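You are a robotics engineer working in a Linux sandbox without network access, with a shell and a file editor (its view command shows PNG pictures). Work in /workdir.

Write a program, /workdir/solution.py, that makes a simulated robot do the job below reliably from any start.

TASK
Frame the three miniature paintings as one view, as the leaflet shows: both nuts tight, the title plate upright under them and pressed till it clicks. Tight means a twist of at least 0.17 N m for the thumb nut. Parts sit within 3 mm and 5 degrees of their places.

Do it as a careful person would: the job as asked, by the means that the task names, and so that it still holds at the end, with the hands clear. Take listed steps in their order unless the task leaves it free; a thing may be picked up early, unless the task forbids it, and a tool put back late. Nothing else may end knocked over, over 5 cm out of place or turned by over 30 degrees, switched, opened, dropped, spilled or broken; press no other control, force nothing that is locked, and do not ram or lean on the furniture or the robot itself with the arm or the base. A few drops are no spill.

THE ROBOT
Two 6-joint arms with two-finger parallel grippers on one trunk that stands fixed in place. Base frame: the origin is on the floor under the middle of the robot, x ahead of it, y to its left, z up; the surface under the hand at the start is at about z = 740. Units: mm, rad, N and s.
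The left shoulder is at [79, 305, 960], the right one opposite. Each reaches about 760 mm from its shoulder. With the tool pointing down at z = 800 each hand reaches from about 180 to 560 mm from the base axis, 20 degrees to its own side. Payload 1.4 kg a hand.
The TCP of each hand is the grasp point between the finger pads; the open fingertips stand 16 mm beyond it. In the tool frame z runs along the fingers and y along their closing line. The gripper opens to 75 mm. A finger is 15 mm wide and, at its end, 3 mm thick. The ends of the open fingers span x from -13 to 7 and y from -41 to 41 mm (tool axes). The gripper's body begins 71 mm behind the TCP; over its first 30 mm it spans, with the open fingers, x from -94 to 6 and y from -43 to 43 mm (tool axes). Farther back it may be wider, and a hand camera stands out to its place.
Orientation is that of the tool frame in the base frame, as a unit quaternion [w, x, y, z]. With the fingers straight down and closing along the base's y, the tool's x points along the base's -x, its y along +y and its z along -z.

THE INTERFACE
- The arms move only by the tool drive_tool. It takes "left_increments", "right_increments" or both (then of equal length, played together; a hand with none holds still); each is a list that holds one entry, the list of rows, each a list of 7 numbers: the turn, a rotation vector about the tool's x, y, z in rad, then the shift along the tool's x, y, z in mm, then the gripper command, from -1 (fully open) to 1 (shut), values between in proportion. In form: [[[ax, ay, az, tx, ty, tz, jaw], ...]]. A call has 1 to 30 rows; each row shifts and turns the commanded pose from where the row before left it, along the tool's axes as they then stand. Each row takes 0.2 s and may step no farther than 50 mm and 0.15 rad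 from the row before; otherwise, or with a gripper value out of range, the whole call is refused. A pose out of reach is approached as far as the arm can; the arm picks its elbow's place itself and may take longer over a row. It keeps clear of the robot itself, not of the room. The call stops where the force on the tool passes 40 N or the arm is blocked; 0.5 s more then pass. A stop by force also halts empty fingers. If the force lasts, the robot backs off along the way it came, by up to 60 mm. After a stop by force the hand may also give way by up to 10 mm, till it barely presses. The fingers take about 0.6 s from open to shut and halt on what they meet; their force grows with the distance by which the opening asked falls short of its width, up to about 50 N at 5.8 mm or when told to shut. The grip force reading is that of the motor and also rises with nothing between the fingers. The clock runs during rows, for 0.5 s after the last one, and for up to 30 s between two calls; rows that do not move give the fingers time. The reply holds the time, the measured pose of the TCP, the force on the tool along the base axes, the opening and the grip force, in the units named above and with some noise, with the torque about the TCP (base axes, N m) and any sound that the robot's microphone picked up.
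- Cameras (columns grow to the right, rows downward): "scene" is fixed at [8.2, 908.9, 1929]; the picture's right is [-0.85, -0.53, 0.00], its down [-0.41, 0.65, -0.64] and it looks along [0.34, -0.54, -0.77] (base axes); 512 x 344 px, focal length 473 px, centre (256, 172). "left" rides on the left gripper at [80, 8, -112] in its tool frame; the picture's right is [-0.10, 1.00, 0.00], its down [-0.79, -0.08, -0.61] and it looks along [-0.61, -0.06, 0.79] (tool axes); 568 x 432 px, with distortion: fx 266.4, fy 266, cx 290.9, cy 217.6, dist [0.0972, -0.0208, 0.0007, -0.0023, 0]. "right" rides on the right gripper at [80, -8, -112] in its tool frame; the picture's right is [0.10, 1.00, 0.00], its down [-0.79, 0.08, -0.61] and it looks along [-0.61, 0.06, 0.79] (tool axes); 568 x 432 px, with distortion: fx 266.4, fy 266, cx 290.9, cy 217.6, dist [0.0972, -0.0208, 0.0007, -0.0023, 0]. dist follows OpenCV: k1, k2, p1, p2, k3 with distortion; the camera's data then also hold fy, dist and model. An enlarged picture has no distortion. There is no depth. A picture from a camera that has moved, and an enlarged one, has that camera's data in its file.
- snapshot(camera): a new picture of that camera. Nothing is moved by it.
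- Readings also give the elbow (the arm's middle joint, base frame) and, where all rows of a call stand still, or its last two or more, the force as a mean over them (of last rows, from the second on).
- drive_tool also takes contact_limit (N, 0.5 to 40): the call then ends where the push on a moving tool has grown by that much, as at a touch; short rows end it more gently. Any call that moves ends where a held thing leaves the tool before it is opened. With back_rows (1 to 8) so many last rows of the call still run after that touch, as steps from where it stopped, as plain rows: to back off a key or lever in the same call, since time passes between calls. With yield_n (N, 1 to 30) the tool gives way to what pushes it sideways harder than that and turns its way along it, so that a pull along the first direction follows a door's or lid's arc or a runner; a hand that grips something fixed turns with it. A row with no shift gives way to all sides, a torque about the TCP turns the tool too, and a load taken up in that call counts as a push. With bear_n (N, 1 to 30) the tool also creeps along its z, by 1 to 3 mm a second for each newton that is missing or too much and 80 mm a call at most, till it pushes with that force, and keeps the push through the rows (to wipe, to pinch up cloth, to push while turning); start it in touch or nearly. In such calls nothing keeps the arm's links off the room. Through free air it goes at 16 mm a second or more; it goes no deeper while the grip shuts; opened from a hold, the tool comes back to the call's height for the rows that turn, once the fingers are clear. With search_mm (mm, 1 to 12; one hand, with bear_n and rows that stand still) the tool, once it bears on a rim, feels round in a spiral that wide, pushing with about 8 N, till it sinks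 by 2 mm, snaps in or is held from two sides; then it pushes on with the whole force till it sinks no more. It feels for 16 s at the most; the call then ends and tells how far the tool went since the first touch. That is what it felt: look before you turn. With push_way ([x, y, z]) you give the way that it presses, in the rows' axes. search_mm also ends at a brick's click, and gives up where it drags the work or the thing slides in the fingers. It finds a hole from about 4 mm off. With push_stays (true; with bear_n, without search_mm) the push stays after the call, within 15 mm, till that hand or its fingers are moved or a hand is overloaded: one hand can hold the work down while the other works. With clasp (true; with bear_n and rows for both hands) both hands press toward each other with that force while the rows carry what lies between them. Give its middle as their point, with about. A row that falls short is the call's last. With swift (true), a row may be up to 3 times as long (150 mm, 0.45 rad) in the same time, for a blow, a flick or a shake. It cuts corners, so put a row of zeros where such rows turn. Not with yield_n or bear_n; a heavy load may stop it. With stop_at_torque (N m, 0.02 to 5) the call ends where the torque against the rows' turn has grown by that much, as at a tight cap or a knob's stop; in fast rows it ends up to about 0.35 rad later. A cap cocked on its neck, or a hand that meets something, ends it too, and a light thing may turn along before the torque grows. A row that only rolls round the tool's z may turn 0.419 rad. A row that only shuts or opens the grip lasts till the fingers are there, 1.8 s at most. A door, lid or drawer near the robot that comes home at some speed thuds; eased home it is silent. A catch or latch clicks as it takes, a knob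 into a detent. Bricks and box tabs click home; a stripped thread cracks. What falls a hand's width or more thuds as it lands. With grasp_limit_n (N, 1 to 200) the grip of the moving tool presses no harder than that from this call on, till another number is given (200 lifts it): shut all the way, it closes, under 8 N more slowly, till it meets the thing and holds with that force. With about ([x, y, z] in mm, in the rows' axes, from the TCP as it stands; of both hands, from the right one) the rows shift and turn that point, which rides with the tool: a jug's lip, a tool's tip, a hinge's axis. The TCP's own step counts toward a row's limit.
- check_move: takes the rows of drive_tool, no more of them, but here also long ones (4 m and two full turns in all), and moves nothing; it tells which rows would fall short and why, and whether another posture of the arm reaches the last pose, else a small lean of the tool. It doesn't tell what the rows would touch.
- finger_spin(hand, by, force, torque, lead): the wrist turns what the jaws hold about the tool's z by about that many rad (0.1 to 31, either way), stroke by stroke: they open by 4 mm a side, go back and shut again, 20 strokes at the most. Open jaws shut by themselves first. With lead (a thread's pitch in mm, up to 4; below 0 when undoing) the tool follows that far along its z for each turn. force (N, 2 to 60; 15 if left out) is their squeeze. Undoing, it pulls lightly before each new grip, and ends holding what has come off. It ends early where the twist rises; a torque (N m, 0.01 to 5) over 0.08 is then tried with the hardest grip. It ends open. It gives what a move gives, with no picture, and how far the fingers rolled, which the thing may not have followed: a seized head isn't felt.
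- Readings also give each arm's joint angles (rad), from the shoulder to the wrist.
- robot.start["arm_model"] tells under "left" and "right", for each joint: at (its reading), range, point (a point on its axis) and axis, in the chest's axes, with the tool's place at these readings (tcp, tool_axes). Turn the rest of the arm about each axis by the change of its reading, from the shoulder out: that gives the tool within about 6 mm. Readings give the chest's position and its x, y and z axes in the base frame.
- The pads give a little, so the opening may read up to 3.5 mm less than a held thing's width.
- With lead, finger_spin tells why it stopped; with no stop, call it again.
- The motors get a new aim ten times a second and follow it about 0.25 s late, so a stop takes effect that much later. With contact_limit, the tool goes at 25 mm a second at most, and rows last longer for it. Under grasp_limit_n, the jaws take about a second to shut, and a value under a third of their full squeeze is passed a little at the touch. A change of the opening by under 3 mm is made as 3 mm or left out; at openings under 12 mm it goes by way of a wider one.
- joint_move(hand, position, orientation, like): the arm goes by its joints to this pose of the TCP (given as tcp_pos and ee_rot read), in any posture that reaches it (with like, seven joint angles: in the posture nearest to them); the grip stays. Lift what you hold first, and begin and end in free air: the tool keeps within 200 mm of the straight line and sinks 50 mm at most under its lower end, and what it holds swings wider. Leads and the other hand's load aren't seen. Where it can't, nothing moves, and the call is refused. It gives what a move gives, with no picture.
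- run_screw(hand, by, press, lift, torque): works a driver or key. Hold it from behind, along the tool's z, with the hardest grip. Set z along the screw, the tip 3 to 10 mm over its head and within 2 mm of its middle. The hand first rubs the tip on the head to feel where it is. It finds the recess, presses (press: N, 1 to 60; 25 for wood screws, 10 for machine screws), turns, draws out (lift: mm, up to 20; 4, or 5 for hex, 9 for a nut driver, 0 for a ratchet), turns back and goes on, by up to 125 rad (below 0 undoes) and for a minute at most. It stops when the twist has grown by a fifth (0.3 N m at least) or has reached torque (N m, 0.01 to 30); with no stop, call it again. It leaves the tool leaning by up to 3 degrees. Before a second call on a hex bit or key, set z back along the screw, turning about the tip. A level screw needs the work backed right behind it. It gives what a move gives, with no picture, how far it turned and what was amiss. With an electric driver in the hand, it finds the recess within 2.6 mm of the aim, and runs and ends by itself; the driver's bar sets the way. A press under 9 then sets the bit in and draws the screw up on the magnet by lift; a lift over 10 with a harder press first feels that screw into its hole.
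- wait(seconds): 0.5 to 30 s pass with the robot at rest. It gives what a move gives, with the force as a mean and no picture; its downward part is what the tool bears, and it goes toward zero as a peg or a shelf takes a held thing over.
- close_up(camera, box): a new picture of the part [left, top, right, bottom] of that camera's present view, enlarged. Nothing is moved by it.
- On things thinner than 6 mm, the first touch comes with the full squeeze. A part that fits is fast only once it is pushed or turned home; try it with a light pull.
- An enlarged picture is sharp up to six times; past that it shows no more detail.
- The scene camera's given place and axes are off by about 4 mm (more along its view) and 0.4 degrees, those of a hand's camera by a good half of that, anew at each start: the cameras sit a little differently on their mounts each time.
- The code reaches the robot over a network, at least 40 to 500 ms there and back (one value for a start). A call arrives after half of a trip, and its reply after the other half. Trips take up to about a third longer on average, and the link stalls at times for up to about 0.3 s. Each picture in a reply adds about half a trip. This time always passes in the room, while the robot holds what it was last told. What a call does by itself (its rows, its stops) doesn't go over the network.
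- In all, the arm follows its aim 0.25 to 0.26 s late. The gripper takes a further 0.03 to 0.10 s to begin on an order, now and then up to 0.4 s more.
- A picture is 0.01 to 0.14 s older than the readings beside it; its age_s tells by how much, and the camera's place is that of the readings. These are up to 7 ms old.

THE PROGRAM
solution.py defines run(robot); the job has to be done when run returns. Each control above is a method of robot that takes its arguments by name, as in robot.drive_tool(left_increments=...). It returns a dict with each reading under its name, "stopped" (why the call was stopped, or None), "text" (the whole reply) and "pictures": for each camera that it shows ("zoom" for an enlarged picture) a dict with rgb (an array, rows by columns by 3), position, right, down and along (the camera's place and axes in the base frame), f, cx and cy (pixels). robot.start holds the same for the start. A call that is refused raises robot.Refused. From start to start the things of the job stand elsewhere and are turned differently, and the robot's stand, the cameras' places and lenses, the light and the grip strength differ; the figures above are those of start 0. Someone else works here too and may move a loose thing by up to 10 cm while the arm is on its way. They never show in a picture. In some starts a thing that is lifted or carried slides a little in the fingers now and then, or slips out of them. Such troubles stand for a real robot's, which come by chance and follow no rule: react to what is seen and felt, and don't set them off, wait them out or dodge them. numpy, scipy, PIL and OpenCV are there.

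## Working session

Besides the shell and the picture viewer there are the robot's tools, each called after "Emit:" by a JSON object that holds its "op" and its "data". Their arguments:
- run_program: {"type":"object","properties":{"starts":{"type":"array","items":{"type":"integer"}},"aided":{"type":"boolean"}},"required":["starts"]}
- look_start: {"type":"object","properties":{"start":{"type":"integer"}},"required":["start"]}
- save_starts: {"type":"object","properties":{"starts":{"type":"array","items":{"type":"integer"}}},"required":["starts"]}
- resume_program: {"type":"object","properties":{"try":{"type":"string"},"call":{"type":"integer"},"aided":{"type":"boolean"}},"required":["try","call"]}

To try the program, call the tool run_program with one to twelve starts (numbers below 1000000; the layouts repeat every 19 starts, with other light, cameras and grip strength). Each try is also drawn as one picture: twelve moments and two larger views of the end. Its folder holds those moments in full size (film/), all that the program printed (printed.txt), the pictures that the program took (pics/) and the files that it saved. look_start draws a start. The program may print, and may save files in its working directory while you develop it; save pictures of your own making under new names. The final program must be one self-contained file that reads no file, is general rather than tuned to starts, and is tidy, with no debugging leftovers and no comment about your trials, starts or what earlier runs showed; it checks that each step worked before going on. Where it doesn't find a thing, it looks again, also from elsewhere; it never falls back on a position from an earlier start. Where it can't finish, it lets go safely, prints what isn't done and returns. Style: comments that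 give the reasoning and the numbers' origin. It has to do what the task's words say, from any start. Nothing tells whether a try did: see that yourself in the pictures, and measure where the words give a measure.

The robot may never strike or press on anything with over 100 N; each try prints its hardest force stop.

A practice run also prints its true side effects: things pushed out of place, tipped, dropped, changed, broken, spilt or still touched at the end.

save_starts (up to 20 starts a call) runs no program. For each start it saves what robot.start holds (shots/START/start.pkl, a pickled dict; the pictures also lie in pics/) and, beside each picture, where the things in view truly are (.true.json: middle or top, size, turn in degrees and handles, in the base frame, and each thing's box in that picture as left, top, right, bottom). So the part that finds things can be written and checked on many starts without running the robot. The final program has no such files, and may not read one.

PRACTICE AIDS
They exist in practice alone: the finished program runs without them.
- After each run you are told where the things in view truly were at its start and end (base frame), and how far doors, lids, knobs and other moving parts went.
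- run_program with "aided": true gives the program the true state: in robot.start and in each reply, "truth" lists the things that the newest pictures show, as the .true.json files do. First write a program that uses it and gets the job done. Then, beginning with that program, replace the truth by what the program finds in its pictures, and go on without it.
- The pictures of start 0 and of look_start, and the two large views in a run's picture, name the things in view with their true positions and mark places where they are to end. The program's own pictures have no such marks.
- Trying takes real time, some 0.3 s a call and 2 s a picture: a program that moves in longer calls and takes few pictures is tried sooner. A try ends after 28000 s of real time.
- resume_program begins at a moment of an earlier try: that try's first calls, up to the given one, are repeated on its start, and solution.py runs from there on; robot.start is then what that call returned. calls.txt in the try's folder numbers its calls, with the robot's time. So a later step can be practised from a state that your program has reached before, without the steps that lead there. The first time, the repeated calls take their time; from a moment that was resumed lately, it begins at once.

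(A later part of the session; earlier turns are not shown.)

Emit:
{"op": "run_program", "data": {"starts": [105,106,107,108,109,110], "aided": true}}

```text
start 105: the program ran to its end; ended at 576 s after 271 calls; force stops 0; side effects: none; picture: runs/037_start105/film.png
truly, at the start (base frame, mm): miniature painting middle [512.0, 320.0, 748.0], turned 44.0 degrees; miniature painting middle [350.0, -286.0, 748.0], turned 121.0 degrees; miniature painting middle [526.0, 169.0, 748.0], turned -25.0 degrees; marked long frame rail middle [596.0, -544.0, 750.0], turned 162.0 degrees; long frame rail middle [612.0, 56.0, 750.0], turned 92.0 degrees; short frame rail middle [413.0, 440.0, 750.0], turned -62.0 degrees; short frame rail middle [651.0, -308.0, 750.0], turned 69.0 degrees; thumb nut middle [617.0, 259.0, 747.0], turned -53.0 degrees; thumb nut middle [504.0, 438.0, 747.0], turned 81.0 degrees; title plate middle [452.0, -303.0, 755.0], turned -90.0 degrees; backing board middle [480.0, -50.0, 767.0], turned -90.0 degrees; plate rest middle [452.0, -303.0, 748.0], turned -90.0 degrees
truly, at the end (base frame, mm): miniature painting middle [512.0, 320.0, 748.0], turned 44.0 degrees; miniature painting middle [350.0, -286.0, 748.0], turned 121.0 degrees; miniature painting middle [526.0, 169.0, 748.0], turned -25.0 degrees; marked long frame rail middle [596.0, -544.0, 750.0], turned 162.0 degrees; long frame rail middle [612.0, 56.0, 750.0], turned 92.0 degrees; short frame rail middle [390.0, 191.0, 750.0], turned -150.0 degrees; short frame rail middle [651.0, -308.0, 750.0], turned 69.0 degrees; thumb nut middle [617.0, 259.0, 747.0], turned -53.0 degrees; thumb nut middle [339.0, 67.0, 747.0], turned 70.0 degrees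; title plate middle [452.0, -303.0, 755.0], turned -90.0 degrees; plate rest middle [452.0, -303.0, 748.0], turned -90.0 degrees
Setback: the left rail slipped out.

start 106: the program ran to its end; ended at 576 s after 260 calls; force stops 0; side effects: none; picture: runs/037_start106/film.png
truly, at the start (base frame, mm): miniature painting middle [410.0, 359.0, 748.0], turned -61.0 degrees; miniature painting middle [580.0, -600.0, 748.0], turned 160.0 degrees; miniature painting middle [330.0, 252.0, 748.0], turned -89.0 degrees; marked long frame rail middle [698.0, -541.0, 750.0], turned -105.0 degrees; long frame rail middle [579.0, 211.0, 750.0], turned -90.0 degrees; short frame rail middle [303.0, 88.0, 750.0], turned 147.0 degrees; short frame rail middle [512.0, -424.0, 750.0], turned 67.0 degrees; thumb nut middle [530.0, 252.0, 747.0], turned -21.0 degrees; thumb nut middle [692.0, 131.0, 747.0], turned -174.0 degrees; title plate middle [336.0, -430.0, 755.0], turned -118.0 degrees; plate rest middle [336.0, -430.0, 748.0], turned -118.0 degrees; backing board middle [480.0, -150.0, 767.0], turned -90.0 degrees
truly, at the end (base frame, mm): miniature painting middle [410.0, 359.0, 748.0], turned -61.0 degrees; miniature painting middle [580.0, -600.0, 748.0], turned 160.0 degrees; miniature painting middle [330.0, 252.0, 748.0], turned -89.0 degrees; marked long frame rail middle [698.0, -541.0, 750.0], turned -105.0 degrees; long frame rail middle [579.0, 211.0, 750.0], turned -90.0 degrees; short frame rail middle [303.0, 88.0, 750.0], turned 147.0 degrees; short frame rail middle [341.0, -242.0, 750.0], turned 90.0 degrees; thumb nut middle [530.0, 252.0, 747.0], turned -21.0 degrees; thumb nut middle [440.0, -389.0, 747.0], turned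 -170.0 degrees; title plate middle [335.0, -430.0, 755.0], turned -118.0 degrees; plate rest middle [336.0, -430.0, 748.0], turned -118.0 degrees

start 107: the program ran to its end; ended at 970 s after 422 calls; force stops 0; side effects: none; picture: runs/037_start107/film.png
truly, at the start (base frame, mm): miniature painting middle [361.0, 202.0, 748.0], turned 139.0 degrees; miniature painting middle [376.0, -240.0, 748.0], turned -46.0 degrees; miniature painting middle [515.0, 79.0, 748.0], turned 87.0 degrees; marked long frame rail middle [730.0, -525.0, 750.0], turned -121.0 degrees; long frame rail middle [756.0, 268.0, 750.0], turned 113.0 degrees; short frame rail middle [603.0, 245.0, 750.0], turned 163.0 degrees; short frame rail middle [545.0, -405.0, 750.0], turned 88.0 degrees; thumb nut middle [511.0, 331.0, 747.0], turned 50.0 degrees; thumb nut middle [413.0, 345.0, 747.0], turned -32.0 degrees; title plate middle [537.0, -527.0, 755.0], turned -128.0 degrees; backing board middle [530.0, -150.0, 767.0], turned -90.0 degrees
truly, at the end (base frame, mm): miniature painting middle [530.0, -73.0, 763.0], turned -90.0 degrees; miniature painting middle [530.0, -150.0, 763.0], turned -90.0 degrees; miniature painting middle [530.0, -226.0, 763.0], turned -90.0 degrees; marked long frame rail middle [475.0, -149.0, 765.0], turned -90.0 degrees; long frame rail middle [584.0, -149.0, 765.0], turned 90.0 degrees; short frame rail middle [529.0, -9.0, 765.0], turned -180.0 degrees; short frame rail middle [529.0, -289.0, 765.0], turned -180.0 degrees; thumb nut middle [530.0, -9.0, 788.0], turned -6.0 degrees; title plate middle [537.0, -527.0, 755.0], turned -128.0 degrees; plate rest middle [537.0, -527.0, 748.0], turned -128.0 degrees

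start 108: the program ran to its end; ended at 1469 s after 646 calls; force stops 0; side effects: none; picture: runs/037_start108/film.png
truly, at the start (base frame, mm): miniature painting middle [487.0, 291.0, 748.0], turned -164.0 degrees; miniature painting middle [280.0, -267.0, 748.0], turned -52.0 degrees; miniature painting middle [229.0, 33.0, 748.0], turned -125.0 degrees; marked long frame rail middle [553.0, -666.0, 750.0], turned -78.0 degrees; long frame rail middle [586.0, 124.0, 750.0], turned -85.0 degrees; short frame rail middle [514.0, 74.0, 750.0], turned -84.0 degrees; short frame rail middle [289.0, -550.0, 750.0], turned -120.0 degrees; thumb nut middle [348.0, -154.0, 747.0], turned 23.0 degrees; thumb nut middle [384.0, 24.0, 747.0], turned -121.0 degrees; title plate middle [427.0, -492.0, 755.0], turned -93.0 degrees; backing board middle [480.0, -200.0, 767.0], turned -90.0 degrees; plate rest middle [427.0, -492.0, 748.0], turned -93.0 degrees
truly, at the end (base frame, mm): miniature painting middle [480.0, -125.0, 763.0], turned -90.0 degrees; miniature painting middle [479.0, -201.0, 763.0], turned -90.0 degrees; miniature painting middle [479.0, -277.0, 763.0], turned -90.0 degrees; marked long frame rail middle [425.0, -201.0, 765.0], turned 90.0 degrees; long frame rail middle [534.0, -201.0, 765.0], turned -90.0 degrees; short frame rail middle [479.0, -61.0, 765.0], turned 0.0 degrees; short frame rail middle [511.0, -238.0, 778.0], turned -90.0 degrees; thumb nut middle [384.0, 24.0, 747.0], turned -121.0 degrees; title plate middle [427.0, -492.0, 755.0], turned -93.0 degrees; plate rest middle [427.0, -492.0, 748.0], turned -93.0 degrees
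Setback: the plain rail slipped out.
Setback: the left rail slipped out.
Setback: the right rail cannot be gripped where it lies.
Setback: the right rail cannot be gripped where it lies.
Setback: the right rail cannot be gripped where it lies.
Setback: the right rail cannot be gripped where it lies.
Setback: the right rail cannot be gripped where it lies.
Setback: the right rail cannot be gripped where it lies.
Setback: the right rail cannot be gripped where it lies.

start 109: the program ran to its end; ended at 1469 s after 601 calls; force stops 0; side effects: none; picture: runs/037_start109/film.png
truly, at the start (base frame, mm): miniature painting middle [567.0, 374.0, 748.0], turned 163.0 degrees; miniature painting middle [517.0, -219.0, 748.0], turned -153.0 degrees; miniature painting middle [380.0, -80.0, 748.0], turned -151.0 degrees; marked long frame rail middle [702.0, -406.0, 750.0], turned 84.0 degrees; long frame rail middle [713.0, 401.0, 750.0], turned 121.0 degrees; short frame rail middle [674.0, 4.0, 750.0], turned 87.0 degrees; short frame rail middle [328.0, -254.0, 750.0], turned 70.0 degrees; thumb nut middle [388.0, 169.0, 747.0], turned -34.0 degrees; thumb nut middle [535.0, 237.0, 747.0], turned 33.0 degrees; title plate middle [488.0, -317.0, 755.0], turned -107.0 degrees; plate rest middle [488.0, -317.0, 748.0], turned -107.0 degrees; backing board middle [530.0, 0.0, 767.0], turned -90.0 degrees
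truly, at the end (base frame, mm): miniature painting middle [531.0, 76.0, 763.0], turned -90.0 degrees; miniature painting middle [530.0, 0.0, 763.0], turned -90.0 degrees; miniature painting middle [530.0, -76.0, 763.0], turned -90.0 degrees; marked long frame rail middle [476.0, 0.0, 765.0], turned 90.0 degrees; long frame rail middle [584.0, 0.0, 765.0], turned 90.0 degrees; short frame rail middle [530.0, 140.0, 765.0], turned 0.0 degrees; short frame rail middle [530.0, -140.0, 765.0], turned 0.0 degrees; thumb nut middle [388.0, 169.0, 747.0], turned -34.0 degrees; thumb nut middle [530.0, 140.0, 787.0], turned -38.0 degrees; title plate middle [488.0, -317.0, 755.0], turned -107.0 degrees; plate rest middle [488.0, -317.0, 748.0], turned -107.0 degrees
Setback: the fingers missed the left nut.
Setback: the fingers missed the left nut.

start 110: the program ran to its end; ended at 1204 s after 594 calls; force stops 0; side effects: none; picture: runs/037_start110/film.png
truly, at the start (base frame, mm): miniature painting middle [373.0, 78.0, 748.0], turned -53.0 degrees; miniature painting middle [518.0, -558.0, 748.0], turned -18.0 degrees; miniature painting middle [360.0, 210.0, 748.0], turned 71.0 degrees; marked long frame rail middle [596.0, -537.0, 750.0], turned -90.0 degrees; long frame rail middle [527.0, 268.0, 750.0], turned 90.0 degrees; short frame rail middle [250.0, 11.0, 750.0], turned -136.0 degrees; short frame rail middle [296.0, -461.0, 750.0], turned 146.0 degrees; thumb nut middle [461.0, 32.0, 747.0], turned -99.0 degrees; thumb nut middle [474.0, 211.0, 747.0], turned -16.0 degrees; title plate middle [473.0, -446.0, 755.0], turned -95.0 degrees; plate rest middle [473.0, -446.0, 748.0], turned -95.0 degrees; backing board middle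 [480.0, -200.0, 767.0], turned -90.0 degrees
truly, at the end (base frame, mm): miniature painting middle [481.0, -125.0, 763.0], turned -90.0 degrees; miniature painting middle [480.0, -201.0, 763.0], turned -90.0 degrees; miniature painting middle [480.0, -276.0, 763.0], turned -91.0 degrees; marked long frame rail middle [426.0, -201.0, 765.0], turned 90.0 degrees; long frame rail middle [534.0, -201.0, 765.0], turned -90.0 degrees; short frame rail middle [480.0, -61.0, 765.0], turned -180.0 degrees; short frame rail middle [480.0, -341.0, 765.0], turned 180.0 degrees; thumb nut middle [461.0, 32.0, 747.0], turned -99.0 degrees; thumb nut middle [480.0, -60.0, 787.0], turned -96.0 degrees; title plate middle [473.0, -446.0, 755.0], turned -95.0 degrees; plate rest middle [473.0, -446.0, 748.0], turned -95.0 degrees
```

```bash
cd /workdir; for s in 105 106 107 108 109 110; do echo "== $s"; grep -h "DROP\|RESULT\|SETBACK\|LIE\|Traceback\|Error" runs/037_start$s/log.txt | cut -c1-150 | grep -v "put ok" | sed 's/ [0-9.]*(1\..*//' | head -42; done
```

```text
== 105
 152 #52 DROP left rail 1 table [-300.3 -23.1 63.1 | 50.5 0.0 78.8]
 154 #54 RESULT left rail 1 ok
 183 #63 LIE left rail 0.68 [-308.8 -23.7 11.1 | 89.2 -0.1 -110.3] tilt 89 TRUE [ 0.  1. -0.] yaw 70.0 tilt 90
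 210 #70 SETBACK the left rail slipped out 
 240 #79 LIE left rail 0.27 [-306.4 -56.9 22.7 | 65.2 15.2 57.5] tilt 66 TRUE [-17. -36. -16.] yaw 64.0 tilt 90
 269 #85 LIE left rail 0.57 [-306.5 -101.3 11.1 | 89.9 0.1 -115.6] tilt 90 TRUE [ 1. -0. -0.] yaw 64.0 tilt 90
 332 #105 LIE left rail 1.16 [-297.8 -95.4 0.1 | 0.2 -0.1 37.8] tilt 0 TRUE [ 1.  1. -0.] yaw 38.0 tilt 0
 402 #128 LIE left rail 1.24 [-241.3 -117.1 0.2 | 0.3 -0.1 -20.1] tilt 0 TRUE [ 1.  1. -0.] yaw 160.0 tilt 0
 402 #128 RESULT left rail take ok
 449 #138 DROP left rail 2 table [-324.4 -71.8 60.8 | 71.1 0.0 59.7]
 454 #140 RESULT left rail 2 ok
 475 #149 LIE left rail 1.11 [-333.8 -67.4 0.2 | -0.0 0.2 -153.0] tilt 0 TRUE [ 1.  1. -0.] yaw -153.0 tilt 0
 544 #171 LIE left rail 1.07 [-241.3 -91.3 0.1 | 0.1 -0.1 120.0] tilt 0 TRUE [ 0.  1. -0.] yaw -60.0 tilt 0
 544 #171 RESULT left rail take ok
 583 #182 DROP left nut 2 table [153.5 -154.1 67.2 | -27.1 59.7 160.9]
 587 #184 RESULT left nut 2 ok
 619 #195 LIE left nut 0.74 [158.3 -152.9 0.1 | -0.3 0.4 -2.7] tilt 0 TRUE [-0.  2. -0.] yaw 0.0 tilt 0
 706 #223 LIE left nut 0.73 [-120.3 -138.2 0.1 | 0.1 0.0 3.9] tilt 0 TRUE [ 0. -1. -0.] yaw -18.0 tilt 0
 706 #223 RESULT left nut take ok
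 750 #233 DROP left nut 2 table [-222.2 -194.7 65.2 | 50.0 53.0 -142.7]
 752 #235 RESULT left nut 2 ok
 777 #244 LIE left nut 0.71 [-217.7 -196.5 0.1 | 0.0 0.1 3.6] tilt 0 TRUE [-0.  0. -0.] yaw -179.0 tilt 0
 857 #270 LIE left nut 0.80 [-117.3 -141.1 0.1 | 0.1 0.0 2.7] tilt 0 TRUE [ 0.  0. -0.] yaw 160.0 tilt 0
 857 #270 RESULT left nut take ok
== 106
 207 #68 DROP right nut 2 table [152.5 -132.9 64.0 | 46.2 51.4 -105.3]
 211 #70 RESULT right nut 2 ok
 233 #79 LIE right nut 0.54 [166.5 -126.6 0.1 | 0.0 -0.1 -0.2] tilt 0 TRUE [ 0. -2. -0.] yaw 152.0 tilt 0
 309 #102 LIE right nut 0.54 [238.5 -40.4 0.1 | 0.2 -0.1 -4.5] tilt 0 TRUE [ 1.  0. -0.] yaw 153.0 tilt 0
 309 #102 RESULT right nut take ok
 356 #112 DROP right nut 1 board [61.6 -9.6 59.0 | 0.1 -50.0 128.4]
 359 #114 RESULT right nut 1 ok
 389 #123 LIE right nut 0.61 [13.3 -37.6 26.1 | 91.5 -0.1 24.7] tilt 92 TRUE [-0.  0.  1.] yaw -156.0 tilt 90
 462 #143 LIE right nut 0.52 [34.6 -135.4 0.1 | -0.5 0.2 -1.7] tilt 1 TRUE [-1. -2. -0.] yaw -80.0 tilt 0
 550 #168 LIE right nut 0.52 [238.4 -39.4 0.1 | -0.1 -0.0 2.1] tilt 0 TRUE [ 1. -1. -0.] yaw -80.0 tilt 0
 550 #168 RESULT right nut take ok
 596 #179 DROP right rail 2 table [-351.9 -26.7 70.8 | -79.2 0.0 -136.7]
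 599 #181 RESULT right rail 2 ok
 627 #192 LIE right rail 0.70 [-354.0 -18.3 11.0 | 89.1 0.0 -153.0] tilt 89 TRUE [ 2.  0. -0.] yaw -153.0 tilt 90
 720 #216 LIE right rail 0.63 [217.6 -134.4 11.0 | 73.7 -0.6 99.4] tilt 74 TRUE [-0. -0. -1.] yaw 99.0 tilt 74
 785 #236 LIE right rail 0.89 [356.1 -72.1 0.3 | 0.1 0.3 -80.2] tilt 0 TRUE [ 1.  1. -0.] yaw 100.0 tilt 0
 854 #259 LIE right rail 0.97 [92.3 -138.4 0.1 | 0.0 -0.1 -0.3] tilt 0 TRUE [-0. -1. -0.] yaw -180.0 tilt 0
 854 #259 RESULT right rail take ok
== 107
 512 #159 LIE plain rail 0.94 [-409.8 166.5 0.2 | 0.1 0.0 24.9] tilt 0 TRUE [ 2. -4. -0.] yaw -155.0 tilt 0
 743 #213 LIE marked rail 1.11 [334.9 81.6 0.5 | 0.2 0.2 -30.8] tilt 0 TRUE [ 2. -1. -1.] yaw -31.0 tilt 0
1191 #337 DROP left nut 0 table [-167.2 -145.0 60.0 | 2.7 10.0 -170.4]
1194 #339 RESULT left nut 0 ok
1220 #349 LIE left nut 0.75 [-123.3 -153.8 14.1 | 180.0 -0.0 3.8] tilt 180 TRUE [-1. -0. -0.] yaw -86.0 tilt 180
1304 #374 LIE left nut 0.69 [-119.9 -163.5 11.5 | 89.8 -0.0 164.8] tilt 90 TRUE [-1. -0.  0.] yaw 165.0 tilt 90
1368 #394 LIE left nut 0.64 [-121.6 -164.4 0.1 | -0.2 0.0 -13.4] tilt 0 TRUE [-0.  0. -0.] yaw -156.0 tilt 0
1466 #421 RESULT left nut put <<run_path>.Arm object at 0x7f89082120d0>
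== 108
 290 #100 DROP blue painting 0 thing [-23.2 -117.9 63.5 | 0.1 8.1 40.4]
 293 #102 RESULT blue painting 0 ok
 316 #111 LIE blue painting 0.77 [-23.0 -116.6 8.8 | -0.1 6.7 40.5] tilt 7 TRUE [-1.  2.  2.] yaw 40.0 tilt 8
 512 #170 DROP green painting 0 table [172.6 -190.0 64.9 | -0.1 7.1 -162.2]
 515 #172 RESULT green painting 0 ok
 534 #181 LIE green painting 0.81 [164.8 -191.5 0.1 | 0.2 -0.1 -161.6] tilt 0 TRUE [ 0.  1. -0.] yaw -162.0 tilt 0
 626 #213 SETBACK the plain rail slipped out 
 657 #222 LIE plain rail 0.89 [-325.7 104.2 0.4 | -0.1 -0.2 -176.4] tilt 0 TRUE [-1. -2. -0.] yaw 4.0 tilt 0
 695 #232 DROP plain rail 0 board [-139.3 -78.3 59.4 | 3.9 0.0 174.2]
 698 #234 RESULT plain rail 0 ok
 735 #244 LIE plain rail 0.60 [-143.7 -106.5 19.2 | 92.4 -1.8 10.3] tilt 92 TRUE [-4.  0. -5.] yaw 11.0 tilt 95
 812 #267 LIE plain rail 0.81 [454.9 -293.4 0.1 | -0.0 -0.0 -0.9] tilt 0 TRUE [ 0.  0. -0.] yaw 179.0 tilt 0
1002 #320 DROP marked rail 0 table [354.8 -12.5 58.4 | -0.1 0.0 121.2]
1005 #322 RESULT marked rail 0 ok
1020 #331 LIE marked rail 0.85 [361.8 -13.4 1.0 | -0.2 -0.3 129.7] tilt 0 TRUE [-1.  1. -1.] yaw 130.0 tilt 0
1158 #379 DROP left rail 0 board [-151.6 -67.6 61.9 | -3.0 -0.0 129.0]
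1161 #381 RESULT left rail 0 ok
1195 #391 LIE left rail 0.93 [-181.9 -104.7 20.1 | 179.5 -0.0 104.9] tilt 180 TRUE [-1.  2. -0.] yaw 105.0 tilt 180
1218 #398 SETBACK the left rail slipped out 
1247 #407 LIE left rail 0.93 [-178.3 -108.8 20.1 | 179.7 -0.0 -75.6] tilt 180 TRUE [-2.  2. -0.] yaw 104.0 tilt 180
1320 #429 LIE left rail 0.96 [-282.1 -109.9 20.1 | -179.9 0.0 99.2] tilt 180 TRUE [ 0.  2. -0.] yaw 99.0 tilt 180
1386 #452 LIE left rail 0.89 [-311.7 -179.5 20.5 | 179.9 0.4 -40.8] tilt 180 TRUE [ 2.  2. -1.] yaw 139.0 tilt 180
1449 #473 LIE left rail 0.92 [-281.6 -99.0 20.1 | 179.9 0.1 117.6] tilt 180 TRUE [-10.  -5.   5.] yaw 119.0 tilt 120
1523 #495 LIE left rail 0.66 [-270.9 12.6 11.1 | 90.0 0.1 139.9] tilt 90 TRUE [-2.  1. -0.] yaw -40.0 tilt 90
1593 #516 LIE left rail 1.03 [-335.8 -186.7 0.1 | -0.0 0.1 -139.4] tilt 0 TRUE [ 1.  3. -0.] yaw -139.0 tilt 0
1787 #563 DROP right rail 0 board [39.0 29.8 57.0 | -6.1 0.0 177.4]
1790 #565 RESULT right rail 0 ok
1829 #576 LIE right rail 0.78 [37.0 25.0 29.7 | -40.7 -0.8 0.0] tilt 41 TRUE [0. 1. 1.] yaw 0.0 tilt 40
1829 #576 SETBACK the right rail cannot be gripped where it lies 
1877 #587 LIE right rail 0.77 [37.3 24.9 28.7 | -40.7 -1.0 -0.2] tilt 41 TRUE [-0.  1.  2.] yaw 0.0 tilt 40
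1877 #587 SETBACK the right rail cannot be gripped where it lies 
1927 #598 LIE right rail 0.81 [36.5 24.5 27.3 | 41.5 0.4 179.8] tilt 41 TRUE [1. 1. 3.] yaw 0.0 tilt 40
1927 #598 SETBACK the right rail cannot be gripped where it lies 
1975 #609 LIE right rail 0.74 [37.1 24.9 28.6 | 41.5 1.8 179.7] tilt 42 TRUE [0. 1. 2.] yaw 0.0 tilt 40
1975 #609 SETBACK the right rail cannot be gripped where it lies 
2028 #620 LIE right rail 0.75 [36.8 25.1 29.0 | -40.9 -0.7 -0.6] tilt 41 TRUE [0. 0. 1.] yaw 0.0 tilt 40
2028 #620 SETBACK the right rail cannot be gripped where it lies 
2083 #631 LIE right rail 0.77 [37.0 25.1 29.1 | -40.7 -0.6 0.0] tilt 41 TRUE [0. 0. 1.] yaw 0.0 tilt 40
2083 #631 SETBACK the right rail cannot be gripped where it lies 
2132 #642 LIE right rail 0.75 [37.1 24.9 29.2 | -40.6 -0.7 -0.1] tilt 41 TRUE [0. 1. 1.] yaw 0.0 tilt 40
2132 #642 SETBACK the right rail cannot be gripped where it lies 
2132 #642 RESULT right rail put the right rail cannot be gripped where it lies
== 109
 228 #70 DROP yellow painting 0 table [-237.5 -94.1 59.2 | -0.0 -2.1 -11.4]
 232 #72 RESULT yellow painting 0 ok
 257 #81 LIE yellow painting 0.69 [-237.5 -91.8 0.2 | 0.2 0.2 -7.7] tilt 0 TRUE [ 1. -1. -0.] yaw -8.0 tilt 0
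 363 #116 DROP blue painting 0 board [87.8 -66.3 61.5 | -0.0 2.4 -73.4]
 366 #118 RESULT blue painting 0 ok
 398 #127 LIE blue painting 0.76 [89.1 -68.0 13.3 | 6.4 19.5 -73.0] tilt 20 TRUE [-0.  1.  1.] yaw -73.0 tilt 20
 558 #171 DROP green painting 0 board [124.5 -10.2 66.3 | 0.1 -11.4 -18.8]
 562 #173 RESULT green painting 0 ok
 590 #182 LIE green painting 1.16 [119.1 -21.4 30.9 | 42.7 -0.0 0.1] tilt 43 TRUE [-1.  1.  1.] yaw 0.0 tilt 41
 737 #223 LIE plain rail 0.91 [-366.9 61.8 0.1 | -0.5 -0.0 -145.8] tilt 1 TRUE [ 2.  1. -0.] yaw -146.0 tilt 0
 772 #233 DROP plain rail 0 thing [237.7 -190.5 57.5 | -8.3 0.0 158.8]
 777 #235 RESULT plain rail 0 ok
 812 #245 LIE plain rail 0.90 [234.5 -189.0 19.8 | 0.1 0.5 170.5] tilt 1 TRUE [-2.  1.  0.] yaw 170.0 tilt 0
 993 #297 LIE marked rail 1.13 [388.1 22.3 0.1 | 0.3 -0.0 -4.8] tilt 0 TRUE [-0.  1. -0.] yaw 175.0 tilt 0
1054 #311 DROP marked rail 0 board [139.1 -54.5 55.1 | 4.0 0.0 9.5]
1057 #313 RESULT marked rail 0 ok
1077 #322 LIE marked rail 1.05 [148.5 -136.5 0.3 | -0.0 -0.1 10.8] tilt 0 TRUE [ 1.  2. -0.] yaw -169.0 tilt 0
1300 #388 DROP left rail 0 board [-56.7 -28.9 53.8 | 0.3 0.0 -111.6]
1304 #390 RESULT left rail 0 ok
1338 #401 LIE left rail 0.87 [-63.6 -27.9 32.9 | -1.2 3.5 65.0] tilt 4 TRUE [1. 0. 1.] yaw 65.0 tilt 4
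1482 #442 DROP right rail 0 board [130.9 -58.9 53.7 | -9.1 0.0 106.9]
1486 #444 RESULT right rail 0 ok
1522 #453 LIE right rail 1.09 [145.4 -79.3 24.6 | -0.2 30.7 -75.3] tilt 31 TRUE [ 0.  1. -0.] yaw 105.0 tilt 30
1679 #494 DROP left nut 0 board [-15.4 -50.1 59.3 | -0.0 -7.1 72.6]
1683 #496 RESULT left nut 0 ok
1730 #506 LIE left nut 0.66 [-17.8 -50.7 40.5 | -0.3 -0.6 -2.2] tilt 1 TRUE [-0.  1. -6.] yaw -164.0 tilt 0
1770 #515 SETBACK the fingers missed the left nut 
1789 #524 SETBACK the fingers missed the left nut 
1840 #534 LIE left nut 0.65 [-15.6 -49.6 38.4 | -0.2 0.1 -2.3] tilt 0 TRUE [-0.  1. -3.] yaw -168.0 tilt 0
2230 #600 RESULT left nut put <<run_path>.Arm object at 0x7fbc1cdaa900>
== 110
 157 #53 DROP yellow painting 0 thing [253.0 -9.2 63.7 | -0.1 10.9 -64.0]
 160 #55 RESULT yellow painting 0 ok
 188 #64 LIE yellow painting 0.72 [249.6 -21.4 18.1 | 11.6 22.5 -69.8] tilt 25 TRUE [ 2.  1. -0.] yaw -70.0 tilt 25
 320 #106 DROP blue painting 0 table [341.3 17.1 58.6 | -0.0 5.0 54.6]
 323 #108 RESULT blue painting 0 ok
 349 #117 LIE blue painting 0.72 [340.6 14.5 0.2 | -0.2 0.1 57.4] tilt 0 TRUE [-1. -1. -0.] yaw 57.0 tilt 0
 484 #160 DROP green painting 0 thing [1.0 -18.5 68.4 | 0.1 -12.6 -179.0]
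 487 #162 RESULT green painting 0 ok
 520 #171 LIE green painting 0.78 [1.5 -17.8 29.1 | -0.4 0.7 -178.9] tilt 1 TRUE [-0. -0.  2.] yaw -178.0 tilt 0
 721 #229 DROP plain rail 0 board [83.8 -60.0 52.7 | -11.5 0.0 -173.9]
 724 #231 RESULT plain rail 0 ok
 745 #240 LIE plain rail 0.84 [97.0 -147.3 20.5 | 179.9 0.2 8.9] tilt 180 TRUE [-1.  1. -1.] yaw 9.0 tilt 180
 815 #263 LIE plain rail 0.71 [383.0 -89.9 11.2 | 89.9 -0.1 101.0] tilt 90 TRUE [-1.  1. -0.] yaw -79.0 tilt 90
 869 #285 LIE plain rail 0.91 [388.5 -91.0 0.3 | -0.0 -0.1 99.9] tilt 0 TRUE [-1.  1. -0.] yaw -80.0 tilt 0
1007 #327 DROP marked rail 0 board [143.7 45.6 62.7 | -6.4 0.0 45.4]
1010 #329 RESULT marked rail 0 ok
1039 #338 LIE marked rail 0.67 [145.9 38.8 40.1 | 108.6 10.2 37.1] tilt 108 TRUE [ 3.  3. -2.] yaw 37.0 tilt 104
1104 #361 LIE marked rail 0.62 [394.6 -38.0 0.7 | 0.2 -0.3 -79.2] tilt 0 TRUE [29. 67. -1.] yaw 101.0 tilt 0
1127 #369 LIE marked rail 1.05 [423.9 25.9 0.8 | -0.3 0.3 100.8] tilt 0 TRUE [ 0.  3. -1.] yaw 101.0 tilt 0
1254 #418 DROP left rail 0 thing [-61.8 -28.4 54.3 | -1.1 0.0 167.1]
1256 #420 RESULT left rail 0 ok
1290 #430 LIE left rail 0.38 [-118.2 -19.1 30.3 | 18.2 1.0 170.5] tilt 18 TRUE [53. -8.  3.] yaw -10.0 tilt 11
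1320 #434 LIE left rail 0.28 [-66.0 -24.8 56.3 | -175.2 -10.7 -35.7] tilt 168 TRUE [-1.  1. -4.] yaw -10.0 tilt 11
1358 #440 LIE left rail 0.94 [-65.4 -26.7 32.8 | 12.8 1.1 170.1] tilt 13 TRUE [0. 1. 0.] yaw -10.0 tilt 11
1496 #482 DROP right rail 0 thing [-18.1 6.1 56.9 | -2.5 0.0 29.2]
1499 #484 RESULT right rail 0 ok
1531 #493 LIE right rail 1.03 [-20.3 10.5 30.8 | 0.0 -0.0 30.2] tilt 0 TRUE [-1.  0.  0.] yaw -150.0 tilt 0
1664 #536 DROP left nut 0 board [-149.4 -65.1 63.1 | 7.0 -11.8 60.6]
1667 #538 RESULT left nut 0 ok
1708 #548 LIE left nut 0.83 [-187.9 -103.3 11.5 | 89.9 0.0 134.5] tilt 90 TRUE [-1. -1.  0.] yaw 134.0 tilt 90
1784 #568 LIE left nut 0.67 [-121.8 -137.9 0.1 | -0.3 -0.0 -3.0] tilt 0 TRUE [-1. -0. -0.] yaw 124.0 tilt 0
1867 #593 RESULT left nut put <<run_path>.Arm object at 0x7f1ff58020d0>
```

```bash
cd /workdir; ls; wc -l src/*; cat build.py; ls runs | tail -20
```

```text
bak
build.py
dev
exp
mem.log
mont.py
pics
py
runs
shots
solution.py
src
start0
v
   104 src/a_math.py
    74 src/b_kin.py
   314 src/c_vision.py
    97 src/d_shapes.py
   252 src/e_arm.py
    94 src/f_table.py
   258 src/g_things.py
   364 src/h_plan.py
   253 src/i_bench.py
   564 src/j_job.py
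    12 src/k_run.py
  2386 total
#!/usr/bin/env python
"""build.py [final | EXPERIMENT]: joins src/*.py into solution.py; dev lines (#dev) are dropped in the final build."""
import glob,sys,re
mode=sys.argv[1] if len(sys.argv)>1 else 'dev'
text='\n\n'.join(open(f).read() for f in sorted(glob.glob('/workdir/src/*.py')))
if mode=='final': text=''.join(l for l in text.splitlines(True) if not l.rstrip().endswith('#dev'))
else:
    text+='\n\n'+open('/workdir/dev/hooks.py').read()
    if mode not in('dev','lib'): text+='\n\n'+open(f'/workdir/exp/{mode}.py').read()
open('/workdir/dev/lib.py' if mode=='lib' else '/workdir/solution.py','w').write(text)
compile(text,'solution.py','exec')
035_start70
035_start74
036_start45
036_start59
036_start62
036_start74
036_start76
036_start77
036_start78
036_start79
036_start85
036_start86
036_start88
036_start89
037_start105
037_start106
037_start107
037_start108
037_start109
037_start110
```

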